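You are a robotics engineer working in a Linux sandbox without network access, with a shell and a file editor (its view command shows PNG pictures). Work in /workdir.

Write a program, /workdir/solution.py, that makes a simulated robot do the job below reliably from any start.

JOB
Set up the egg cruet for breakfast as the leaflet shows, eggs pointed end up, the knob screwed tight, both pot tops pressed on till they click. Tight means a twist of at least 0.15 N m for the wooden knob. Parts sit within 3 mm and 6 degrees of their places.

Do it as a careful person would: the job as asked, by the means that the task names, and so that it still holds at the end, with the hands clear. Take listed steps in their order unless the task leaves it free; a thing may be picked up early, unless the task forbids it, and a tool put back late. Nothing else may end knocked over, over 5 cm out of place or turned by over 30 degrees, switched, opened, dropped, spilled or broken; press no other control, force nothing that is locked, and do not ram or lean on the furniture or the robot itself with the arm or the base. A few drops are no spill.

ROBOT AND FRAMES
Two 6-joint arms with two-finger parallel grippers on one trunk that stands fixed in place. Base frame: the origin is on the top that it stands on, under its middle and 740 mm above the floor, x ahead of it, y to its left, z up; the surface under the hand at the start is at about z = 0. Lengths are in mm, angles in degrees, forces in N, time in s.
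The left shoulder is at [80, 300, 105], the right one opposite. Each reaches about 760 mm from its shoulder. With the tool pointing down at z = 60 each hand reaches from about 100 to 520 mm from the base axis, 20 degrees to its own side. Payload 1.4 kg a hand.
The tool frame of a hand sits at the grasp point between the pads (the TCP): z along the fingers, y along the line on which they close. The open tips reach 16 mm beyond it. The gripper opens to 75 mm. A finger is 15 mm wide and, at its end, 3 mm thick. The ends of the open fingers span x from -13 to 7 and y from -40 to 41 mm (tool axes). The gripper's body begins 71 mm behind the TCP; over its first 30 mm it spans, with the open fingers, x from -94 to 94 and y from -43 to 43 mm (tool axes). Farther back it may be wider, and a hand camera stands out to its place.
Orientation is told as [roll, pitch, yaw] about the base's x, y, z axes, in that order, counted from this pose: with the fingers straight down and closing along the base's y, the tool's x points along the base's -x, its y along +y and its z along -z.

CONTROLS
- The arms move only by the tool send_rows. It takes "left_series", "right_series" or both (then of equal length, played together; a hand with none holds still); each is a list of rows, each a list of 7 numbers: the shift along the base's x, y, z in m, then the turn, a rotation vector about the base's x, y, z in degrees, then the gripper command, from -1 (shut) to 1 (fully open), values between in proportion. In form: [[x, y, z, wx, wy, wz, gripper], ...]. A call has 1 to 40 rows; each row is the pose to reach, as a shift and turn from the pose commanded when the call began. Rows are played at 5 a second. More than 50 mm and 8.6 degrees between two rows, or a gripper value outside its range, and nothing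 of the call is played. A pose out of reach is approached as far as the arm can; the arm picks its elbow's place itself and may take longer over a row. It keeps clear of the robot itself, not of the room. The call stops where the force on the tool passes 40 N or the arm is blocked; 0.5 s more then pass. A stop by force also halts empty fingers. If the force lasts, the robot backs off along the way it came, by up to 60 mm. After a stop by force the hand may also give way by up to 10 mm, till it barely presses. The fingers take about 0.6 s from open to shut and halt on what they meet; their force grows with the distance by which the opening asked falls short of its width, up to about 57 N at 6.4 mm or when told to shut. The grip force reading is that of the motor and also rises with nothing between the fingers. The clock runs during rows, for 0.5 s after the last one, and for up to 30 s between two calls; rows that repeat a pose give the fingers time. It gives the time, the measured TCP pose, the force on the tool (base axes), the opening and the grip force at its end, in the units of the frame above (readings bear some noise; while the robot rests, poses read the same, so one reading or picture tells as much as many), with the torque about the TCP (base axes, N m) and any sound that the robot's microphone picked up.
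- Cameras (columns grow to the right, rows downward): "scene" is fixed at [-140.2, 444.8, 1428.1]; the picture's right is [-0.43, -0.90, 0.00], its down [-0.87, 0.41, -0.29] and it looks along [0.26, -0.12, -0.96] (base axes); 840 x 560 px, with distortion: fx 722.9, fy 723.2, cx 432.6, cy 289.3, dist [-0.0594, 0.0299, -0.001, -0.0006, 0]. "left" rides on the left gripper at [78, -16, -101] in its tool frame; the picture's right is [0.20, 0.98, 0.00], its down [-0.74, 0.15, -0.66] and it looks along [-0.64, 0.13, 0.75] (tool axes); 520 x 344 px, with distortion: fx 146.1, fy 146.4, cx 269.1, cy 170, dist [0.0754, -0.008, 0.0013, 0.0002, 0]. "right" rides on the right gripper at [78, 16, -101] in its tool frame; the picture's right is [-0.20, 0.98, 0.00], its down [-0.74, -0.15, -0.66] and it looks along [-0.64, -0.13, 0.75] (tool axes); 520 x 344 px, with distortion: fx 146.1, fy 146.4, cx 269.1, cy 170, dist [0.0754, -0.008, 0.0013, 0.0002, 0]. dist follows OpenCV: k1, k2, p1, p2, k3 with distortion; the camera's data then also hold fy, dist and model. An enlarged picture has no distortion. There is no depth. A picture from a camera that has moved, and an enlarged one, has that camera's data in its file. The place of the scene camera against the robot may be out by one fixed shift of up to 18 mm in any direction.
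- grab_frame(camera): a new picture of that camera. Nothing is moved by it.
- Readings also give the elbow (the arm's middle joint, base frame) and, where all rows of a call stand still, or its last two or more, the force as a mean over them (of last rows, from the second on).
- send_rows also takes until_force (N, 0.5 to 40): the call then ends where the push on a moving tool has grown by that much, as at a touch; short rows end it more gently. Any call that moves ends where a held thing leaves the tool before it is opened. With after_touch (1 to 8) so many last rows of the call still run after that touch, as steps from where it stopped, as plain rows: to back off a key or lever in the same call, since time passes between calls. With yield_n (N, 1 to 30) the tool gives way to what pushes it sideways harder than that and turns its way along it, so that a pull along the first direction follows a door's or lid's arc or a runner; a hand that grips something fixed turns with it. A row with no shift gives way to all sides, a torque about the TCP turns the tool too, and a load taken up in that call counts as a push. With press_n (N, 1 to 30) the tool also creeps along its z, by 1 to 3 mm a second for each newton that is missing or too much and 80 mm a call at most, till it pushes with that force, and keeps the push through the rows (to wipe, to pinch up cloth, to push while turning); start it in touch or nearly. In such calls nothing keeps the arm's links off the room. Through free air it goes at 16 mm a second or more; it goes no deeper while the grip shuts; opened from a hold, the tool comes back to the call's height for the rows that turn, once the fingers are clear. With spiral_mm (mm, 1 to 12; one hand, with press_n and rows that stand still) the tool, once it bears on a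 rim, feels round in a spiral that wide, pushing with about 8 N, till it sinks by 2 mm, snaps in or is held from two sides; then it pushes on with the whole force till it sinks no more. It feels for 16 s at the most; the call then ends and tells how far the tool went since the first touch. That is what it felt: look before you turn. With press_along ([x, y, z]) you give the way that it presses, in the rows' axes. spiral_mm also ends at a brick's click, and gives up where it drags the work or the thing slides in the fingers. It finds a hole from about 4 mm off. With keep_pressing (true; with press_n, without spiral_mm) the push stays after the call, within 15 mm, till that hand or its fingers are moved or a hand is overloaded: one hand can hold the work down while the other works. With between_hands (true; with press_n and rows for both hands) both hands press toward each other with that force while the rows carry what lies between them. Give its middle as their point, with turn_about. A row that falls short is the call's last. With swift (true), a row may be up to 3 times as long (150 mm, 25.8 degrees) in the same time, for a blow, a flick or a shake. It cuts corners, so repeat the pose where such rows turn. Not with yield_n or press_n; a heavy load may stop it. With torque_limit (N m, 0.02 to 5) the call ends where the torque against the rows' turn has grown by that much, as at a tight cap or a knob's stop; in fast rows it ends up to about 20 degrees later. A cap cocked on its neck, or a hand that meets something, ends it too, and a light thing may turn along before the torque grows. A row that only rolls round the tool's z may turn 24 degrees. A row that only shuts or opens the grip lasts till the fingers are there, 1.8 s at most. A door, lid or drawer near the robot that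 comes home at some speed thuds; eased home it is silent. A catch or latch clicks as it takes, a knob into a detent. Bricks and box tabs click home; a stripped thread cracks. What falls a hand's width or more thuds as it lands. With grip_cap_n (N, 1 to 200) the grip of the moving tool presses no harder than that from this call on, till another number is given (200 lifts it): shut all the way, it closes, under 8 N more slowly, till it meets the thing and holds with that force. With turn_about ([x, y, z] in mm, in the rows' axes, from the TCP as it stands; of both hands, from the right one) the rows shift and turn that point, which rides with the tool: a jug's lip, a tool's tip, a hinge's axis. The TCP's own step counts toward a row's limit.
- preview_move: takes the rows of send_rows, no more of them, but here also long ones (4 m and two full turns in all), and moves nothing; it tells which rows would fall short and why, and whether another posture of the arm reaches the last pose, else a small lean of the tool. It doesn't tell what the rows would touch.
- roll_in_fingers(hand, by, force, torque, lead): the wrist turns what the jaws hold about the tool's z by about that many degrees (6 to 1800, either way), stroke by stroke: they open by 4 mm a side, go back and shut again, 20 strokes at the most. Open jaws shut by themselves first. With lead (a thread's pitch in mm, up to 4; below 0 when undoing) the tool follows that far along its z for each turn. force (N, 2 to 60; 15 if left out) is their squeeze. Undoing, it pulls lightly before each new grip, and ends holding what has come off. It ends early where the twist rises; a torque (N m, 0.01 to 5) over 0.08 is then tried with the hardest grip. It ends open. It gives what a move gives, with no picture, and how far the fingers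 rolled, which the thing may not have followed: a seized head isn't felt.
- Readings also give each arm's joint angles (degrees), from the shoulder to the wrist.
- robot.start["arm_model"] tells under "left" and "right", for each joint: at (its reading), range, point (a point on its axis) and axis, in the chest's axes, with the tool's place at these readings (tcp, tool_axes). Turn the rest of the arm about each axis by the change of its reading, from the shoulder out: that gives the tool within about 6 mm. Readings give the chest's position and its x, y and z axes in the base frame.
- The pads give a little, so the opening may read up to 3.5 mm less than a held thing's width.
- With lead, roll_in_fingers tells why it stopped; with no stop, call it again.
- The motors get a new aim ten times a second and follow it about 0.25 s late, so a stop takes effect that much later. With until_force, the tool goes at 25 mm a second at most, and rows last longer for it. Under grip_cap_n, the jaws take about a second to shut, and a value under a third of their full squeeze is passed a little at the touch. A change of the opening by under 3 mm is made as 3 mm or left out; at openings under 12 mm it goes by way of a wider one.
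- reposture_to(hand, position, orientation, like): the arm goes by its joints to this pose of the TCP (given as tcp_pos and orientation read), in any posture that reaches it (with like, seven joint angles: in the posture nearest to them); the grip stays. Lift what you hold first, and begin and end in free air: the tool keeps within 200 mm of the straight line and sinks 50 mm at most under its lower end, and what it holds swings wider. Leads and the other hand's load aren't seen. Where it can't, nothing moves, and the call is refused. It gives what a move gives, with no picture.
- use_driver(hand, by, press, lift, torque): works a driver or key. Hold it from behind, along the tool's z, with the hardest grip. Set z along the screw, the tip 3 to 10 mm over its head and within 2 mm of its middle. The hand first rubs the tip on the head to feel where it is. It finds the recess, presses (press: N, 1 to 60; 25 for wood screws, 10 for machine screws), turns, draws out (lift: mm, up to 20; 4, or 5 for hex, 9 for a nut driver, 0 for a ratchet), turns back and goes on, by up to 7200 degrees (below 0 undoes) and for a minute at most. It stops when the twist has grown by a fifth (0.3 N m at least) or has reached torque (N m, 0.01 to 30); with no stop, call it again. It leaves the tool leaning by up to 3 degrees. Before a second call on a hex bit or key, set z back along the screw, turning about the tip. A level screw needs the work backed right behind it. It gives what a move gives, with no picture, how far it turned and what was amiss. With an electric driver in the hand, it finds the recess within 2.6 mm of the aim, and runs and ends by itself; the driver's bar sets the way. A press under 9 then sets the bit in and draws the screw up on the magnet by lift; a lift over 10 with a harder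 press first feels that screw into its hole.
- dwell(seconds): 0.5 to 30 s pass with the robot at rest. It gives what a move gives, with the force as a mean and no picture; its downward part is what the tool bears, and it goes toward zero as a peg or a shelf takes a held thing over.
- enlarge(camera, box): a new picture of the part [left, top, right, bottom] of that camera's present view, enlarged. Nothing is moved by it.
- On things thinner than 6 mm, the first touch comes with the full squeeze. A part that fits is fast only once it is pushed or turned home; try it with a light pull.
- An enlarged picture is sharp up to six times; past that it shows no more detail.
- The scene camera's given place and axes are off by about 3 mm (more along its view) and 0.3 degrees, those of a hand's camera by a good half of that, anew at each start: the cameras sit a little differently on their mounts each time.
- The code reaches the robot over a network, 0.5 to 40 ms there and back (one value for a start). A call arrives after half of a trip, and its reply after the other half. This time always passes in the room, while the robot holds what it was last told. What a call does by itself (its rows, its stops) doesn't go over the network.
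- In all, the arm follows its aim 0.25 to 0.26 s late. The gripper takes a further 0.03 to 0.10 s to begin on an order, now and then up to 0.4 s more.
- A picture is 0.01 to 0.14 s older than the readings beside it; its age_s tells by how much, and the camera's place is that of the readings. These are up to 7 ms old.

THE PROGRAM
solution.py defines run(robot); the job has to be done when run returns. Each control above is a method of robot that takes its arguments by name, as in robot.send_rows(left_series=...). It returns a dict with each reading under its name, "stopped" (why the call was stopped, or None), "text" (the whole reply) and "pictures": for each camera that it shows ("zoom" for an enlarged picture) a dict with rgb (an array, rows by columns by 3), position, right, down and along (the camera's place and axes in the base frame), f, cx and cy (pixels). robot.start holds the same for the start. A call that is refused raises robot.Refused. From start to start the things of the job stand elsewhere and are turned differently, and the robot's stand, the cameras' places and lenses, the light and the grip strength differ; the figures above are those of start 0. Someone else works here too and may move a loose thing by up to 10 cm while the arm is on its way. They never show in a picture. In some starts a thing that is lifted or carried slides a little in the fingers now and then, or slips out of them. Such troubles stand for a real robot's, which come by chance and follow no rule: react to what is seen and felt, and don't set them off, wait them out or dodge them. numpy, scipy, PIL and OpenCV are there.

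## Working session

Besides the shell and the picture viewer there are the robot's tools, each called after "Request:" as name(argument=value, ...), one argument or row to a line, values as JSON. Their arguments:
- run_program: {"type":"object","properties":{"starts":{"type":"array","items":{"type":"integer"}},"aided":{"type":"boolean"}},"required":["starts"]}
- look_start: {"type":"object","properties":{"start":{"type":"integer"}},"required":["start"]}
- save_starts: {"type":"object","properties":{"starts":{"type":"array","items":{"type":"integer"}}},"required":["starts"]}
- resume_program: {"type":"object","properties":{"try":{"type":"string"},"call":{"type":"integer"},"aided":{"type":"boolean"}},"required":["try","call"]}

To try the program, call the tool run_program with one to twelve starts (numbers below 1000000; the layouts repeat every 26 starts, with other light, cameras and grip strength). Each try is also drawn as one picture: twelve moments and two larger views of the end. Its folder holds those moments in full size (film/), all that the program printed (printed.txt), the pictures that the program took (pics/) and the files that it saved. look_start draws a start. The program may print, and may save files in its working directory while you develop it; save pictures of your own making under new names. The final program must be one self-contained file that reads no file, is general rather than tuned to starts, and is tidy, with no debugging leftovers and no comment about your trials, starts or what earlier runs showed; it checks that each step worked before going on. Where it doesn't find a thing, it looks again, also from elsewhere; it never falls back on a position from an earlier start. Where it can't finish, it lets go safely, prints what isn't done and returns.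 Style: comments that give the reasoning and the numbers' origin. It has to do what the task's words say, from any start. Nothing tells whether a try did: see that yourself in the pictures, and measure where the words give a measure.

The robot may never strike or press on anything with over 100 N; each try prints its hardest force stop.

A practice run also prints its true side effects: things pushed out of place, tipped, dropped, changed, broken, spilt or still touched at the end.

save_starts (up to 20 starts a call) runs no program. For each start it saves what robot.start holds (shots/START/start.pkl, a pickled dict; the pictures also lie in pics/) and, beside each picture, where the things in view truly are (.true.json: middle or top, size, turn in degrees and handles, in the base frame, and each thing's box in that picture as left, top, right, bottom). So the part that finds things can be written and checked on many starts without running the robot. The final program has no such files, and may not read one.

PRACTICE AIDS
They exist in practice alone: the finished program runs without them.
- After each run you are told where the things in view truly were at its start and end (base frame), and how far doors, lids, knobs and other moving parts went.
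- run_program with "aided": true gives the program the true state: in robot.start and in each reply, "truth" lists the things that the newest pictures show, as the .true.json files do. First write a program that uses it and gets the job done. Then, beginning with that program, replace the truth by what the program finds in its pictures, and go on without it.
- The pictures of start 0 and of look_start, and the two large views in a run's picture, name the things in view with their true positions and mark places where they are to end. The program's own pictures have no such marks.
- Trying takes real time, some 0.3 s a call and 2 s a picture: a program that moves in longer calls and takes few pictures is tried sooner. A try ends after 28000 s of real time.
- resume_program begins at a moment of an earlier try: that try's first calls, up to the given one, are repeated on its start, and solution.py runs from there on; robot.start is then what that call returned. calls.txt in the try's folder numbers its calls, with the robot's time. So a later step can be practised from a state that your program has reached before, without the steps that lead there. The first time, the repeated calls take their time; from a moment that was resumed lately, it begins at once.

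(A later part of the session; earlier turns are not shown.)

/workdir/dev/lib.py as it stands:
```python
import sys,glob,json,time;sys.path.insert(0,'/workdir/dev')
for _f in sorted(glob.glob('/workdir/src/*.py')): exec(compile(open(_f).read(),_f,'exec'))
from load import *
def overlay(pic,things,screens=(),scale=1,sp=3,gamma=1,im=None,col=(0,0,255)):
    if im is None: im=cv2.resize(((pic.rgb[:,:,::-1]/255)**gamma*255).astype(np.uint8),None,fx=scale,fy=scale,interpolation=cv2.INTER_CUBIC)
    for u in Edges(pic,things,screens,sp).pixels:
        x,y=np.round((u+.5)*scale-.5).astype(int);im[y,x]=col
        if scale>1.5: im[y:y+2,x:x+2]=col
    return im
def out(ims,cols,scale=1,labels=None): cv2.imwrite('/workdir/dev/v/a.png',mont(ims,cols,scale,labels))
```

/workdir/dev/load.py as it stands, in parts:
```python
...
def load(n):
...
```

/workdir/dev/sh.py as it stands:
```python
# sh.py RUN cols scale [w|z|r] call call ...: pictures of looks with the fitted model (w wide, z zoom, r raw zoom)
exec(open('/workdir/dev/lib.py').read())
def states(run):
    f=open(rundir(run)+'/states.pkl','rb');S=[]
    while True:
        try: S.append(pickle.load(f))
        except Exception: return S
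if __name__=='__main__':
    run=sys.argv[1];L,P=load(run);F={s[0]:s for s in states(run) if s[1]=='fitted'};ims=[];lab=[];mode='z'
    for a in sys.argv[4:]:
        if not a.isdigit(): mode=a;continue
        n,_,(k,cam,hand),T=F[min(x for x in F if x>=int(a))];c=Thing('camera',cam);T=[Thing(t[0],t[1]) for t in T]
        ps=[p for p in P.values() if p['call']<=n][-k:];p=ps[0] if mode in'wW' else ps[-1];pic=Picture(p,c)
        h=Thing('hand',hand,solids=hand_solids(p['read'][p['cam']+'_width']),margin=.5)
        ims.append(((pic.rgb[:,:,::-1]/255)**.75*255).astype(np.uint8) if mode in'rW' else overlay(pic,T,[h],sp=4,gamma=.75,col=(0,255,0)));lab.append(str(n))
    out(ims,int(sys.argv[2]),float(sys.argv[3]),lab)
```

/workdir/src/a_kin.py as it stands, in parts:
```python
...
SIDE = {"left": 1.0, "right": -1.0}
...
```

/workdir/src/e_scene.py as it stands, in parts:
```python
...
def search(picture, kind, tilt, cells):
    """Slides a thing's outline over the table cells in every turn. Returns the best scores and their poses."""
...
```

```bash
cd /workdir; export OMP_NUM_THREADS=1; python dev/cmd.py 22_16 114 150;  python dev/cmd.py 22_0 1089 1112
```

```text
114 13 step [-20.57  21.78 -32.82  13.74   9.28  37.37] got [-20.21  21.53 -33.52  14.82   8.89  37.00] lag [-0.26  0.04  0.07 -0.69  0.43  0.25]
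117 3 step [-0.90  0.71  0.05 -0.75  0.36  0.79] got [-1.10  0.54  0.04 -1.19  0.78  0.89] lag [-0.06  0.21  0.08 -0.24  0.01  0.16]
120 3 step [ 0.30  0.12  1.24 -0.85 -0.60 -0.24] got [ 0.15  0.26  1.00 -0.81 -0.57  0.11] lag [ 0.10  0.06  0.32 -0.28 -0.02 -0.19]
123 1 step [ 0.26 -0.23  0.67 -0.51 -0.02 -0.31] got [ 0.21 -0.02  0.87 -0.56  0.06 -0.25] lag [ 0.15 -0.14  0.11 -0.23 -0.10 -0.25]
126 1 step [ 0.11 -0.41  0.09 -0.19  0.05 -0.11] got [ 0.32 -0.27  0.22 -0.34  0.00 -0.18] lag [-0.07 -0.28 -0.02 -0.08 -0.05 -0.18]
129 1 step [-0.11 -0.02 -0.31  0.33 -0.10  0.05] got [-0.11 -0.07 -0.01  0.02 -0.08  0.00] lag [-0.06 -0.22 -0.32  0.24 -0.07 -0.12]
132 1 step [-0.14  0.11 -0.41  0.36 -0.02  0.08] got [-0.06  0.01 -0.01  0.08  0.09  0.07] lag [-0.15 -0.12 -0.72  0.52 -0.18 -0.12]
135 1 step [-0.14  0.08 -0.35  0.26 -0.04  0.05] got [-0.10 -0.06 -0.21  0.23 -0.06  0.09] lag [-0.18  0.02 -0.87  0.56 -0.16 -0.16]
138 1 step [-0.15  0.12 -0.12  0.04 -0.01  0.01] got [ 0.03  0.19 -1.15  0.68 -0.36 -0.28] lag [-0.35 -0.05  0.17 -0.08  0.19  0.13]
141 3 step [-0.13  0.01  0.90 -0.58  0.29  0.16] got [-0.34 -0.01  0.53 -0.23  0.36  0.29] lag [-0.14 -0.04  0.54 -0.43  0.11 -0.01]
144 1 step [ 0.16 -0.01  0.48 -0.39 -0.02 -0.07] got [ 0.06 -0.02  0.94 -0.64  0.03 -0.02] lag [-0.05 -0.02  0.08 -0.17  0.07 -0.06]
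147 1 step [ 0.10 -0.22 -0.18 -0.05  0.14 -0.07] got [ 0.03  0.10 -0.10  0.14  0.01 -0.01] lag [ 0.02 -0.34 -0.00 -0.36  0.19 -0.12]
150 1 step [ 0.14 -0.13 -0.29  0.01  0.02 -0.08] got [-0.11 -0.07 -0.02 -0.15  0.18 -0.02] lag [ 0.27 -0.40 -0.27 -0.20  0.03 -0.18]
1089 3 step [ 2.30 -2.46  2.08  0.58 -1.81 -3.57] got [ 0.72 -1.58  1.46 -0.56 -0.02 -0.95] lag [ 1.83 -0.35 -0.14  1.57 -0.25 -2.90]
1092 4 step [ 1.28 -4.61  4.09 -5.46 -2.33  8.05] got [ 1.70 -4.20  4.03 -5.00 -1.28  6.68] lag [ 1.41 -0.75 -0.07  1.10 -1.31 -1.53]
1095 4 step [  0.05   5.57  -4.69   8.70  -0.89 -13.16] got [-0.34  3.20 -2.54  4.78 -1.03 -7.95] lag [ 1.81  1.62 -2.23  5.02 -1.16 -6.74]
1098 1 step [-0.38  2.30 -2.36  3.86  0.73 -4.85] got [-0.01  0.07 -0.01 -0.02 -0.07 -0.22] lag [  1.44   3.85  -4.58   8.90  -0.36 -11.36]
1101 1 step [-0.54  1.61 -1.84  2.69  0.76 -2.98] got [-0.45  0.18 -0.20  0.22  0.06 -0.42] lag [  1.35   5.28  -6.22  11.37   0.34 -13.93]
1104 1 step [ 0.87  2.28 -1.62  3.98 -0.29 -5.45] got [-0.09  0.05  0.01 -0.02  0.04  0.03] lag [  2.31   7.51  -7.85  15.37   0.01 -19.40]
1107 1 step [ 0.38  0.96 -0.83  1.96 -0.22 -2.04] got [-0.21  0.06 -0.06 -0.04 -0.04 -0.03] lag [  2.90   8.40  -8.61  17.37  -0.17 -21.41]
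1110 1 step [ 1.06  1.85 -1.07  3.34 -0.47 -4.47] got [ 0.18  0.18  0.06  0.16 -0.38 -0.87] lag [  3.79  10.07  -9.74  20.55  -0.27 -25.02]
```

```bash
cd /workdir; export OMP_NUM_THREADS=1; grep -l "out.pkl" dev/e*.py; sed -n 1,60p dev/e8.py | cut -c1-220; python - <<'E'
exec(open('/workdir/dev/lib.py').read())
L,P=load('22_0')
for n in (1028,1029,1089,1095,1098,1104,1110,1113,1114):
    r=L[n][3];print(n,r.get('left_joint angles'),[l for l in r['text'].splitlines() if not re.match('(left_|right_|t:|chest)',l)],r['stopped'])
print(L[1110][3].keys())
E
python dev/cmd.py 22_0 1113 1120
```

```text
dev/e8.py
def run(robot):
    robot=Rec(robot);arms=[Arm(robot,h) for h in SIDE];rng=np.random.default_rng(0);out=[]
    def go(paths):
        kw={}
        for i,(a,T) in enumerate(zip(arms,paths)):
            s=change(chain(a.q)[-1],np.array(T))
            kw[a.hand+'_series']=np.c_[s[:,:3]/1000,s[:,3:],np.ones(len(s))].tolist()
        r=robot.send_rows(**kw)
        for a in arms: a.note(r)
    def toward(Ts,fr): go([moved(chain(a.q)[-1],np.outer(fr,change(chain(a.q)[-1],T))) for a,T in zip(arms,Ts)])
    def err(Ts): return [change(T,chain(a.q)[-1]) for a,T in zip(arms,Ts)]
    for ip,(r,z,hd,ln) in enumerate([(340,170,0,15),(420,150,20,25),(250,150,-30,15),(430,200,0,35)]):
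        T0=[chain(posture(8.*SIDE[a.hand]*(ip>0),r,z,hd,ln))[-1] for a in arms];toward(T0,np.linspace(.1,1,12))
        for rep in range(3):
            for name,fr in dict(A=[1],B=[.6],C=[2,1,.5]).items():
                Ts=[frame(rng.normal(0,2.5,3))@T for T in T0];toward([frame(rng.normal(0,2.5,3)+14*Z)@T for T in Ts],[.5,1])
                toward(Ts,[.4,.7,.9,1]);E=[err(Ts)]
                for k in range(4): toward(Ts,fr);E.append(err(Ts))
                toward([shift(Z,-5)@chain(a.q)[-1] for a in arms],[.33,.67,1]);E.append(err(Ts));out.append((name,np.array(E)))
    _pk.dump(out,open('out.pkl','wb'))
1028 [27.6, -20.1, 0.0, 90.2, 77.1, 74.9, -56.3] ["left joints allow a turn about the tool's z of: [60.0, -190.0]"] None
1029 [0.4, -10.6, 0.0, 97.2, 82.1, 58.3, -95.1] ["left joints allow a turn about the tool's z of: [20.0, -230.0]"] None
1089 [-10.4, -4.5, 0.0, 98.2, 87.6, 43.7, -111.4] ['left hand out of reach, approached as far as the arm can: row 2 (row 2: joint 4 at its end (1 is at the shoulder); short by 5.0 mm and 1.0 degrees)', "left joints allow a turn about the tool's z of: [0.0, -240.0]"] None
1095 [-11.8, -5.4, 0.0, 99.6, 87.5, 41.3, -112.7] ["left joints allow a turn about the tool's z of: [0.0, -240.0]"] None
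1098 [-11.7, -5.4, 0.0, 99.6, 87.5, 41.3, -112.9] ['left hand out of reach, approached as far as the arm can: row 1 (row 1: joint 4 at its end (1 is at the shoulder); short by 1.0 mm and 3.0 degrees)', "left joints allow a turn about the tool's z of: [0.0, -240.0]"] None
1104 [-11.2, -5.1, 0.0, 99.4, 87.7, 41.3, -113.4] ["left joints allow a turn about the tool's z of: [0.0, -240.0]"] None
1110 [-11.1, -5.0, 0.0, 99.5, 87.7, 41.0, -114.1] ["left joints allow a turn about the tool's z of: [0.0, -240.0]"] None
1113 [7.6, -10.1, 0.0, 83.6, 66.1, 64.6, -67.0] ["left joints allow a turn about the tool's z of: [50.0, -200.0]"] None
1114 [43.8, 22.8, 0.0, 69.2, 51.5, 110.5, 21.9] ["left joints allow a turn about the tool's z of: [140.0, -90.0]"] None
dict_keys(['stopped', 'text', 't', 'left_tcp_pos', 'left_orientation', 'left_force', 'left_wrist_torque', 'left_width', 'left_gripper_force', 'left_joint angles', 'left_elbow', 'right_tcp_pos', 'right_orientation', 'right_force', 'right_wrist_torque', 'right_width', 'right_gripper_force', 'right_joint angles', 'right_elbow', "left joints allow a turn about the tool's z of", 'chest position', 'chest axes', 'truth', 'pictures'])
1113 20 step [-15.48  -8.26 -18.17 -26.71  11.01  55.02] got [-18.77  -5.16 -15.84 -21.61  23.66  47.16] lag [  7.08   6.96 -12.06  15.45 -12.91 -17.16]
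1114 16 step [-42.06  15.30  13.15 -45.08  52.73  95.74] got [-36.24  32.91 -14.45 -14.66  45.93  88.96] lag [  1.26 -10.65  15.54 -14.98  -6.11 -10.37]
1117 3 step [-0.59  1.01 -0.46 -0.28  1.07  0.42] got [-0.65  0.82 -0.67 -0.33  1.11  0.61] lag [  1.33 -10.47  15.74 -14.93  -6.14 -10.56]
1120 3 step [-0.09  0.30  0.21  0.16  0.52  0.37] got [ 0.02  0.52 -0.22  0.28  0.23  0.33] lag [  1.23 -10.68  16.17 -15.05  -5.86 -10.52]
```

```bash
cd /workdir; for s in 8 27 0; do echo == $s; n=$(grep -n "MOVE spoon" runs/022_start$s/say.txt | head -1 | cut -d: -f1); tail -n +$n runs/022_start$s/say.txt | grep -E "MOVE|PLACED|TROUBLE|LOST|!!|SHAKEN|shut|lifted" | cut -c1-130 | head -48 | awk -v s=$s 's!=0 || $1>1130'; done; ls runs/014_start10
```

```text
== 8
860 MOVE spoon right 21.55 [ 448. -164.    4.] to [350. 173.  30.] row 19 RELAY
884   shut 21.8 14.7 [0.91 0.67 2.2  0.28 0.12 1.76] [0.5 0.1 1.1]
887   lifted 21.5 tilt 0.65 [-2.1 -1.  -2.1]
925   sink 51.62 71.97 [2.3 1.9 4.9] SHAKEN
948   sink 46.36 70.15 [-1.5 -3.4  1. ] SHAKEN
978   sink 40.33 68.62 [-0.3 -0.1  2.8] SHAKEN
981 TROUBLE the spoon does not go in
981 MOVE spoon right 31.31 [351. 175. 101.] to [ 447. -159.    4.] row 19 RELAY
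1015   PLACED spoon 0.56 96.0 [ 6.62  0.03 -3.27] 5.4 0.02
1015 TROUBLE the spoon does not sit right
1016 MOVE spoon left 21.21 [447.  -8.   4.] to [351. 171.  30.] row 81 RELAY
1034   shut 5.5 19.0 [-0.28  0.61 -1.61  0.02  0.34  0.08] [-1.3  0.5 -0.3]
1037   lifted 5.5 tilt 1.42 [-10.4   4.1  -6.7]
1076 TROUBLE the left hand does not come to its mark
1076 MOVE spoon left 25.48 [348. 170. 106.] to [450. -11.   4.] row 81 RELAY
1114 TROUBLE the left hand does not come to its mark
1115 MOVE spoon left 21.55 [452.  -3.  77.] to [345. 243.  30.] row 81 RELAY
1150   sink 55.82 70.61 [ 0.3 -0.9  1.7] SHAKEN
1194   PLACED spoon 0.51 220.0 [-1.84 -0.1   0.77] 1.24 -0.04
1194 MOVE spoon left 9.8 [343. 244.  30.] to [383. 210.  30.] row 54 
1208   shut 21.5 14.4 [ 0.15  0.49  0.08  0.07 -0.34 -0.89] [ 1.6 -0.6  0.5]
1211   lifted 21.5 tilt 0.54 [-1.9  0.3 -2. ]
1216 LOST base [347.9  208.75   0.  ] 0.1 410.0
1216 TROUBLE the base is not where it was
1232 LOST block [449.25 -88.85   0.  ] 0.29 272.0
1266   !! left stopped in row 8 (left hand): the held thing left the tool; the commanded pose is now the measured one None 0.0 [ 0
1266 TROUBLE the left hand was stopped on its way: stopped in row 8 (left hand): the held thing left the tool; the commanded pose 
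1413 TROUBLE found no base
1558 TROUBLE found no base
1558 LOST spoon [  3.4  654.34 133.43] 0.28 31.0
== 27
892 MOVE spoon right 21.62 [ 451. -144.    8.] to [381. 191.  30.] row 19 RELAY
903   shut 21.6 17.2 [-0.3   0.98 -0.7   0.09 -0.13 -0.45] [0.6 0.7 1. ]
906   lifted 21.6 tilt 1.47 [-0.1  0.  -1.6]
930   sink 48.98 70.28 [-2.5 -3.7 -1.6] SHAKEN
945 TROUBLE the right hand does not come to its mark
945 MOVE spoon right 41.23 [377. 193. 102.] to [ 452. -145.    8.] row 19 RELAY
959   sink 56.19 71.83 [1.  0.7 2.7] SHAKEN
960   sink 49.19 71.74 [1.5 0.5 4.9] SHAKEN
982   sink 54.8 72.34 [ 0.  -1.4 -0.3] SHAKEN
995   sink 54.31 72.59 [0.7 0.8 1. ] SHAKEN
998 TROUBLE the spoon does not go in
999 MOVE spoon right 44.71 [ 450. -147.   78.] to [ 453. -146.    8.] row 19 RELAY
1028   sink 47.96 72.06 [-1.9  0.3  2.3] SHAKEN
1062 TROUBLE the right hand does not come to its mark
1063 MOVE spoon right 48.01 [ 452. -147.   84.] to [381. 189.  30.] row 19 RELAY
1111   PLACED spoon 0.64 310.0 [ 0.31 -0.9   0.12] 0.75 -1.34
1111 MOVE spoon left 34.76 [382. 189.  30.] to [347. 227.  30.] row 56 RELAY
1127   shut 21.8 10.2 [-2.14 -1.32  0.12 -0.23 -0.16 -0.7 ] [0.4 0.  0.3]
1130   lifted 21.8 tilt 6.5 [ 3.  -0.4  1. ]
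1140   sink 62.82 72.72 [ 4.2 -0.4  6.3] SHAKEN
1161 TROUBLE the left hand does not come to its mark
1161 MOVE spoon left 31.27 [354. 227. 107.] to [345. 226.  30.] row 56 RELAY
1191   sink 61.11 72.42 [ 1.3 -0.6  3.2] SHAKEN
1206 TROUBLE the left hand does not come to its mark
1206 MOVE spoon left 31.71 [362. 228. 107.] to [418. 224.  30.] row 56 RELAY
1225   sink 55.77 69.21 [-0.2 -0.7  3. ] SHAKEN
1256   sink 53.8 69.14 [ 2.3 -1.2  3.7] SHAKEN
1272   sink 53.64 68.18 [1.5 0.  2.1] SHAKEN
1275 TROUBLE the spoon does not go in
1275 MOVE spoon left 31.71 [390. 224. 105.] to [381. 188.  30.] row 56 RELAY
1277 TROUBLE the left hand did not get where it was sent
1277 MOVE spoon left 38.47 [390. 224. 105.] to [381. 188.  30.] row 56 RELAY
1278 TROUBLE the left hand did not get where it was sent
1298 LOST spoon [390.46 224.39 105.15] 0.55 250.0
== 0
1147 TROUBLE the left hand does not come to its mark
1148 MOVE spoon left 17.61 [451.   6.  81.] to [449.   5.   8.] row 15 RELAY
1182   sink 53.03 70.82 [ 1.6 -0.3  3.6] SHAKEN
1216 TROUBLE the left hand does not come to its mark
1217 MOVE spoon left 22.75 [451.   8.  87.] to [311. 218.  30.] row 15 RELAY
1235 TROUBLE the left hand does not come to its mark
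1235 MOVE spoon left 22.39 [306. 216. 107.] to [450.   6.   8.] row 15 RELAY
1271 TROUBLE the left hand does not come to its mark
1272 MOVE spoon left 23.61 [453.   2.  86.] to [312. 217.  30.] row 15 RELAY
1305 TROUBLE the left hand does not come to its mark
1305 MOVE spoon left 27.54 [329. 218. 106.] to [451.   6.   8.] row 15 RELAY
1331   sink 53.26 71.66 [ 3.2 -3.3  4.2] SHAKEN
1368   sink 52.52 71.58 [ 2.  -1.8  4.6] SHAKEN
1402 TROUBLE the left hand does not come to its mark
1403 MOVE spoon left 28.46 [447.   2.  81.] to [312. 218.  30.] row 15 RELAY
1432   sink 47.58 67.09 [ 0.7 -0.6  1. ] SHAKEN
1460   sink 55.04 70.78 [1.3 0.  1.4] SHAKEN
1474   sink 47.29 67.09 [1.7 0.  3. ] SHAKEN
1477 TROUBLE the spoon does not go in
1495 LOST spoon [316.22 216.47 100.11] 0.58 386.0
calls.txt
film
film.png
log.pkl
out.pkl
pics
printed.txt
say.txt
solution.py
states.pkl
```

```bash
cd /workdir; n=$(grep -n "^def run" runs/014_start10/solution.py | tail -1 | cut -d: -f1); tail -n +$n runs/014_start10/solution.py | cut -c1-240; python - <<'E'
import pickle,numpy as np
np.set_printoptions(precision=2,suppress=True,linewidth=200)
O=pickle.load(open('/workdir/runs/015_start10/out.pkl','rb'))
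for n in 'ABC':
    E=np.array([o[1] for o in O if o[0]==n]);print(n,np.sqrt((E[...,:3]**2).mean((0,2))).ravel())
E
```

```text
def run(robot):
    robot=Rec(robot);arms=[Arm(robot,h) for h in SIDE];rng=np.random.default_rng(0);out=[]
    cmd=[chain(a.q)[-1] for a in arms]
    def go(paths):
        kw={}
        for i,(a,p) in enumerate(zip(arms,paths)):
            T=chain(np.array(p))[-1];s=change(cmd[i],T);cmd[i]=T[-1]
            kw[a.hand+'_series']=np.c_[s[:,:3]/1000,s[:,3:],np.ones(len(s))].tolist()
        r=robot.send_rows(**kw)
        for a in arms: a.note(r)
    Q=[a.q for a in arms]
    for ip,(r,z,hd,ln) in enumerate([(340,170,0,15),(420,150,20,25),(250,150,-30,15),(430,200,0,35)]):
        Q1=[posture(8.*SIDE[a.hand]*(ip>0),r,z,hd,ln) for a in arms];go([np.linspace(a,b,12) for a,b in zip(Q,Q1)]);Q=Q1
        for rep in range(6):
            for name in 'ABCDEFG':
                paths=[];d=np.array([.6,-1,-1,1,.4,.4])
                for q0 in Q:
                    T=frame(rng.normal(0,1.2,3))@chain(q0)[-1];q=joints_for(T)
                    if name=='A': p=joints_for(shift(Z,[4,7,7,6,4.5,3,1.5,.5,0])@T);p[1:4,0]+=(.7,.35,.1)
                    else: p=q+np.outer(dict(B=[1.3,1.3,0],C=[2,2,1,0],D=[1.2,-.9,.7,-.55,.45,-.35,.25,-.15,0],E=[1.6,1.6,1.2,.8,.4,0],F=[1.2,-1,1,-.8,.8,-.6,.6,-.4,0],G=[1.5,1.5,0,-.7,0])[name],d)
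                    paths.append(p)
                go(paths)
                for i,a in enumerate(arms): out.append((ip,name,i,a.q-paths[i][-1],change(cmd[i],chain(a.q)[-1])))
    _pk.dump(out,open('out.pkl','wb'))
A [0.81 1.37 2.72 0.35 0.63 0.95 0.36 0.44 0.86 0.37 0.44 0.93 0.35 0.38 1.45 0.59 0.61 3.71]
B [0.86 1.   2.63 0.59 0.72 1.12 0.5  0.74 0.98 0.47 0.5  1.1  0.46 0.51 1.13 0.41 0.52 4.77]
C [0.85 1.17 2.97 0.61 0.67 1.76 0.63 0.58 1.2  0.54 0.42 0.75 0.48 0.49 0.8  0.74 0.54 4.4 ]
```

```bash
cd /workdir; export OMP_NUM_THREADS=1; awk '$1>=1194 && $1<=1240' runs/022_start8/say.txt | cut -c1-200; rm -f dev/v/a.png; python dev/sh.py 22_8 2 1.1 w 1207 1211 1215 z 1215; python - <<'E'
exec(open('/workdir/dev/lib.py').read())
L,P=load('22_8');last=None
for n,name,kw,r,tag in L:
    T=r.get('truth');T=T.get('things',T) if isinstance(T,dict) else T
    for t in T or []:
        if 'base' in t['name']:
            c=np.r_[t['centre'],t['yaw']]
            if last is None or norm(c-last)>1.5: print(n,name,c);last=c
print([ (n,L[n][3]['left_force']) for n in range(1208,1215) if 'left_force' in L[n][3]])
E
```

```text
1194 look left 0.67  cam [ 1.02 -0.52 -0.31 -0.02  0.15 -0.04]
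1194   PLACED spoon 0.51 220.0 [-1.84 -0.1   0.77] 1.24 -0.04
1194 MOVE spoon left 9.8 [343. 244.  30.] to [383. 210.  30.] row 54 
1194 travel left 4 [ -9.   5.  90.  85. -14. -81.]
1198 look left 0.63  cam [ 1.02  0.44  0.25 -0.08  0.03  1.02]
1198   steer [ 0.1  -0.47  2.87 -0.24 -0.63  7.07]
1201 look left 0.64  cam [ 0.27 -0.05 -0.14  0.01 -0.1   0.3 ]
1201   steer [-1.67  0.05 -0.85  0.13  0.44 -0.  ]
1204 look left 0.64  cam [-0.27 -0.53  0.17  0.    0.02 -0.12]
1204   steer [ 0.93 -0.06  2.11  0.04  0.26 -0.99]
1207 look left 0.64  cam [-0.09  0.11  0.14  0.02 -0.04 -0.09]
1207   steer [ 0.06  0.39 -0.17  0.01 -0.06 -1.17]
1207   thing spoon 0.54 320.0 [343.94 245.32  30.  ]
1208   shut 21.5 14.4 [ 0.15  0.49  0.08  0.07 -0.34 -0.89] [ 1.6 -0.6  0.5]
1211 look left 0.63  cam [ 0.44  1.15 -0.08  0.02  0.01  0.27]
1211   held 0.56 slid [ 0.74  0.09 -0.59 -0.07  0.49 -0.3 ] 21.5
1211   lifted 21.5 tilt 0.54 [-1.9  0.3 -2. ]
1211 travel left 4 [-15.   8.  77.  79.   5.  13.]
1215 look left 0.32  cam [ 2.21 -2.09  0.05 -0.27 -0.5   0.46] base0.07/158 tray0.24/52 cup0.14/45 cup0.07/15 cup0.04/43 egg0.08/83 egg0.03/57 egg0.08/16 gallery0.10/255 column0.12/25 silver0.11/29 go
1215   held 0.68 slid [  0.49 -12.87   6.04  12.75  -1.15  16.17] 22.2
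1216   second look base 0.1 410.0
1216 LOST base [347.9  208.75   0.  ] 0.1 410.0
1216 TROUBLE the base is not where it was
1217 look left 0.63  cam [-0.12 -0.82 -0.97  0.12  0.31 -0.06] tray0.27/54
1217   held 0.52 slid [-2.23  0.83  1.72 -1.44 -0.82 -3.09] 22.2
1219 cand base 0.50@349,241/0 0.39@357,441/0 0.39@388,122/0
1219 cand egg 0.76@427,193/0 0.66@420,317/0 0.66@376,136/0
1219 cand gallery 0.42@422,267/0 0.40@374,263/0 0.33@395,243/0
1219 cand column 0.42@355,242/0 0.38@360,148/0
1219 cand pot 0.50@400,234/0 0.43@412,272/0 0.43@353,242/0 0.42@396,307/0
1219 cand top 0.78@388,126/0 0.67@370,140/0 0.63@434,284/0 0.58@392,133/0
1219 cand knob 0.61@432,263/90 0.51@425,275/0 0.51@422,215/0
1219 travel left 2 [ 45. -14.  96.  73.  -0.  -0.]
1220 travel right 2 [-125.  -14.   96.   73.    0.   -0.]
1226 travel left 2 [-15. -14.  96.  73.   0.   0.]
1227 travel right 2 [ 15. -14.  96.  73.  -0.  -0.]
1232 recheck tray0.62 tray0.59 leaflet0.84 block0.29 nest0.82 nest0.81 nest0.81 nest0.81
1232 LOST block [449.25 -88.85   0.  ] 0.29 272.0
1232 cand base 0.62@339,239/0 0.40@398,199/0 0.40@381,291/0
1232 cand block 0.86@437,-85/0 0.46@413,397/0 0.42@433,-189/0
1232 cand cup 0.85@313,202/0 0.84@303,298/0
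1232 cand egg 1.06@333,231/0 0.97@431,237/0 0.86@321,329/0 0.33@201,373/0 0.29@436,378/0 0.24@430,495/0
1232 cand gallery 0.54@421,347/0
1232 cand column 0.40@312,198/0 0.39@386,296/0 0.38@304,297/0
1232 cand pot 0.60@355,367/0 0.49@498,27/0 0.42@427,-197/0 0.39@423,348/0
1232 cand top 0.93@378,403/0 0.92@401,200/0 0.69@457,270/0 0.66@450,251/0
1232 cand knob 0.73@385,383/90 0.68@437,367/0 0.54@456,388/90
1232 missing ['base'] [-0.6 -0.7 -0.9 -1.  -0.8 -0.8 -0.8 -0.7 -0.7 -0.8 -0.8 -0.5 -0.8 -0.8 -0.7 -0.7 -0.4 -0.4 -0.4 -0.4 -0.4]
1232 travel left 2 [ 55. -14.  96.  73.   0.  -0.]
1233 travel right 2 [ 45. -12. 103.  83. -14. -64.]
1235 look right 0.64  cam [-1.07 -1.76  3.76  0.48  0.24  0.24]
0 start [343. 218.  63. -88.]
1212 send_rows [346. 255.  63. -84.]
[(1208, [1.6, -0.6, 0.5]), (1209, [-1.9, 0.3, -2.0]), (1212, [2.1, 0.3, 2.3]), (1213, [3.1, 0.8, 3.3])]
```

View /workdir/dev/v/a.png

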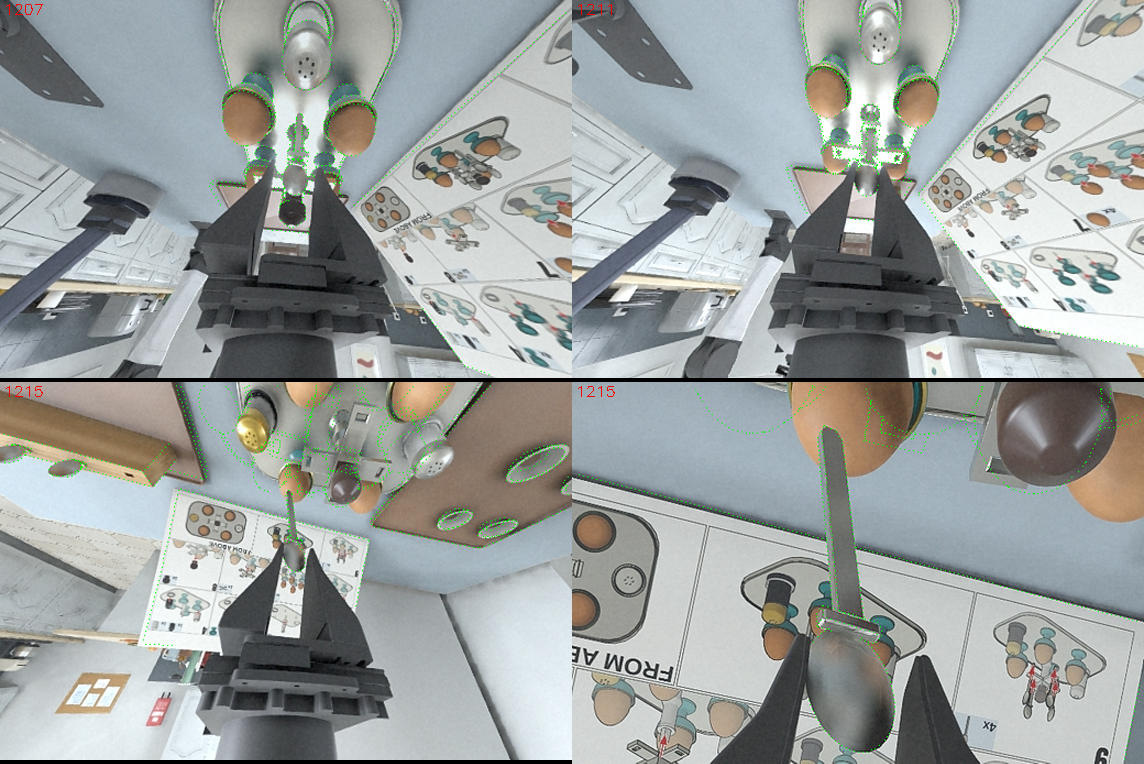

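```bash
cd /workdir; export OMP_NUM_THREADS=1; awk '$1<=60' runs/022_start8/say.txt | grep -v travel| cut -c1-220 | head -40; cat > dev/moved.py <<'E'
# jumps of things in the truth of aided runs
exec(open('/workdir/dev/lib.py').read())
for run in sys.argv[1:]:
  L,P=load(run);last={}
  for n,name,kw,r,tag in L:
    T=r.get('truth');T=T.get('things',T) if isinstance(T,dict) else T
    if n==0: print(T[0])
    for t in T or []:
        k=t.get('id',t['name'])
        if sum(x['name']==t['name'] for x in T)>1 and 'id' not in t: continue
        c=np.r_[t['centre'],t['yaw']]
        if k in last and norm((c-last[k])[:2])>4 and abs(c[2]-last[k][2])<5 and 'left_tcp_pos' in r and min(norm(np.array(r[h+'_tcp_pos'])-c[:3]) for h in SIDE)>45: print(run,n,k,last[k],c)
        last[k]=c
E
python dev/moved.py 22_27 22_16 | cut -c1-250
```

```text
15 cand base 0.90@338,205/0 0.44@227,478/0 0.41@346,423/0
15 cand tray 1.04@328,492/0 0.57@229,493/0 0.40@156,467/0 0.19@213,636/0
15 eye [-0.   -0.    3.07] [0.54 0.74]
15 cand leaflet 1.19@521,196/30 0.82@524,305/30 0.80@516,83/30
15 cand block 0.90@440,-83/0 0.51@434,514/0 0.39@294,493/0
15 cand cup 1.31@335,412/0 1.26@239,413/0
15 cand egg 1.36@335,582/0 1.30@430,582/0 1.28@335,498/0 1.28@431,498/0 0.41@200,384/0 0.40@439,-196/0
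15 cand column 0.97@430,412/0 0.41@464,462/0
15 cand pot 0.45@354,259/0 0.40@436,-192/0 0.38@509,66/0 0.37@371,83/0
15 cand top 0.47@274,294/0 0.45@400,120/0 0.42@391,102/0 0.42@331,94/0
15 cand knob 0.45@422,542/0 0.42@193,8/90 0.36@236,14/90
15 missing ['tray', 'cup', 'cup', 'gallery', 'pepper', 'salt', 'silver', 'gold', 'knob'] [-0.6 -0.7 -0.9 -1. ]
19 look left 0.68  cam [ 0.99 -9.09  3.72 -0.74 -3.06  1.42] nest0.35/19
21 look left 0.69  cam [ 1.04 -0.56  1.02 -0.62  0.73  0.24] nest0.35/14 nest0.31/19
23 look left 0.71  cam [-0.42  1.57 -0.47 -0.12  0.19  0.03]
25 look left 0.77  cam [ 0.21  0.49 -0.61 -0.05  0.06  0.  ]
25 errors True [-8.54 -9.08 -0.46 -0.08  0.1   0.12  0.49 -0.09 -0.63 -1.79 -1.39  1.37  0.05 -0.01 -0.03 -0.04  0.02 -0.01]
29 look right 0.55  cam [ -2.28 -18.57  -2.45  -0.65   2.84  -0.43]
31 look right 0.53  cam [ 3.98  2.95 -3.59 -0.07 -0.46  0.55] cup0.28/19 column0.28/19
33 look right 0.62  cam [ 2.5   1.16 -2.65 -0.11  0.26  0.06]
35 look right 0.58  cam [-0.29  1.8   0.59 -0.05  0.11  0.13]
35 errors True [  6.4  -10.55  -0.63  -0.02   0.29  -0.1   -0.39  -0.     0.56   1.69   1.02   0.01   0.06   0.01   0.01  -0.03   0.06  -0.  ]
37 look right 0.67  cam [ 1.02  0.22 -0.31  0.2  -0.16 -0.28]
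44 cand tray 1.11@321,-77/0 0.53@206,-85/0 0.49@272,-14/0 0.22@259,-146/0
44 cand gallery 1.16@334,-13/0 0.28@323,7/0
44 cand pot 1.29@349,-106/0 0.98@348,-171/0 0.56@239,-149/0 0.52@489,41/0
44 cand top 1.09@244,-171/0 0.71@245,-179/0 0.57@350,107/0 0.51@457,32/0
44 cand knob 0.52@431,14/90 0.49@352,-127/90 0.41@192,-181/90
47 look left 0.81  cam [-1.29  5.74  0.64 -0.71 -0.3  -0.64]
52 cand cup 1.21@17,525/0 1.11@100,449/0
52 cand top 0.41@204,605/0 0.25@59,337/0
55 look left 0.64  cam [ 1.13 -0.14 -3.55  0.54 -0.26  0.31]
{'name': 'cruet base', 'centre': [368.0, 221.0, 63.0], 'size': [250.0, 160.0, 125.0], 'yaw': -93.0, 'tilt': 0, 'foot_top_z': [0.0, 125.0]}
22_27 238 salt pot [350. -98.  31. -90.] [354. -99.  31. -90.]
22_27 239 salt pot [354. -99.  31. -90.] [ 404. -113.   31.  -94.]
{'name': 'cruet base', 'centre': [332.0, 21.0, 63.0], 'size': [250.0, 160.0, 125.0], 'yaw': -87.0, 'tilt': 0, 'foot_top_z': [0.0, 125.0]}
```

```bash
cd /workdir; cat > dev/stats.py <<'E'
import sys,re,glob,numpy as np
np.set_printoptions(precision=2,suppress=True,linewidth=200)
vec=lambda l:np.array(re.search(r'\[([^\]]*)\]',l).group(1).split(),float)
for f in sys.argv[1:]:
    prev='';C=[];S=[];sc=[];k=0;last=None;N=0;M=0
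    for l in open(f):
        w=l.split()
        if len(w)<2: continue
        if w[1]=='look' and M:
            sc.append(float(w[3]))
            if prev=='travel': v=vec(l);C.append((np.linalg.norm(v[:3]),np.linalg.norm(v[3:])))
        if w[1]=='steer':
            v=vec(l);N+=1
            if last is not None and np.linalg.norm(last[:2])<3: S.append(v)
            last=v
        if w[1] in('travel','shut','sink','stroke'): last=None
        if w[1]=='MOVE': M+=1
        if w[1] in('travel','look'): prev=w[1]
    if S: print(f[5:-8],'moves',M,'steers',N,'cam50/95/max',np.percentile(C,(50,95,100),axis=0).T.ravel(),'score',np.percentile(sc,(0,2,50)),'steer med',np.median(np.abs(S),0)[:3]*1.48)
E
python dev/stats.py runs/022*/say.txt; grep -h "second look" runs/022*/say.txt | awk '{print $4}' | sort | uniq -c; grep -h " stroke" runs/022_start{0,8,27}/say.txt | grep True; grep -h PLACED runs/022_start{0,8,27}/say.txt | awk '$4<0.55' | cut -c1-100
```

```text
022_start0 moves 25 steers 347 cam50/95/max [1.6  4.98 5.66 0.36 0.72 1.08] score [0.5  0.55 0.61] steer med [1.24 1.08 1.75]
022_start16 moves 23 steers 241 cam50/95/max [1.37 2.67 3.47 0.28 0.66 0.98] score [0.35 0.62 0.66] steer med [0.9  0.81 1.42]
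022_start27 moves 26 steers 272 cam50/95/max [1.86 4.05 5.58 0.37 0.88 1.15] score [0.5  0.57 0.63] steer med [1.11 0.96 1.63]
022_start8 moves 21 steers 258 cam50/95/max [2.23 5.34 6.67 0.45 1.16 1.59] score [0.   0.53 0.67] steer med [1.21 0.9  1.18]
      1 base
      1 block
      1 column
      1 cup
      6 nest
      1 salt
     14 spoon
895   stroke 113.12 0.57 2069.57 115.6 True [-0.02  0.21 -0.12] -89.48
908   stroke 112.94 0.57 2185.17 31.72 True [ 0.05  0.03 -0.12] -89.36
850   stroke 113.0 0.71 2070.54 20.12 True [ 0.07  0.08 -0.19] -87.85
857   stroke 112.95 0.72 2090.67 20.97 True [ 0.01  0.03 -0.05] -87.85
882   stroke 112.58 0.71 2069.55 73.21 True [ 0.02  0.01 -0.1 ] 87.58
889   stroke 112.36 0.72 2142.76 14.14 True [ 0.15  0.16 -0.01] 87.61
90   PLACED column 0.53 425.0 [ 0.92  0.17 -0.32] 0.27 0.0
1194   PLACED spoon 0.51 220.0 [-1.84 -0.1   0.77] 1.24 -0.04
```

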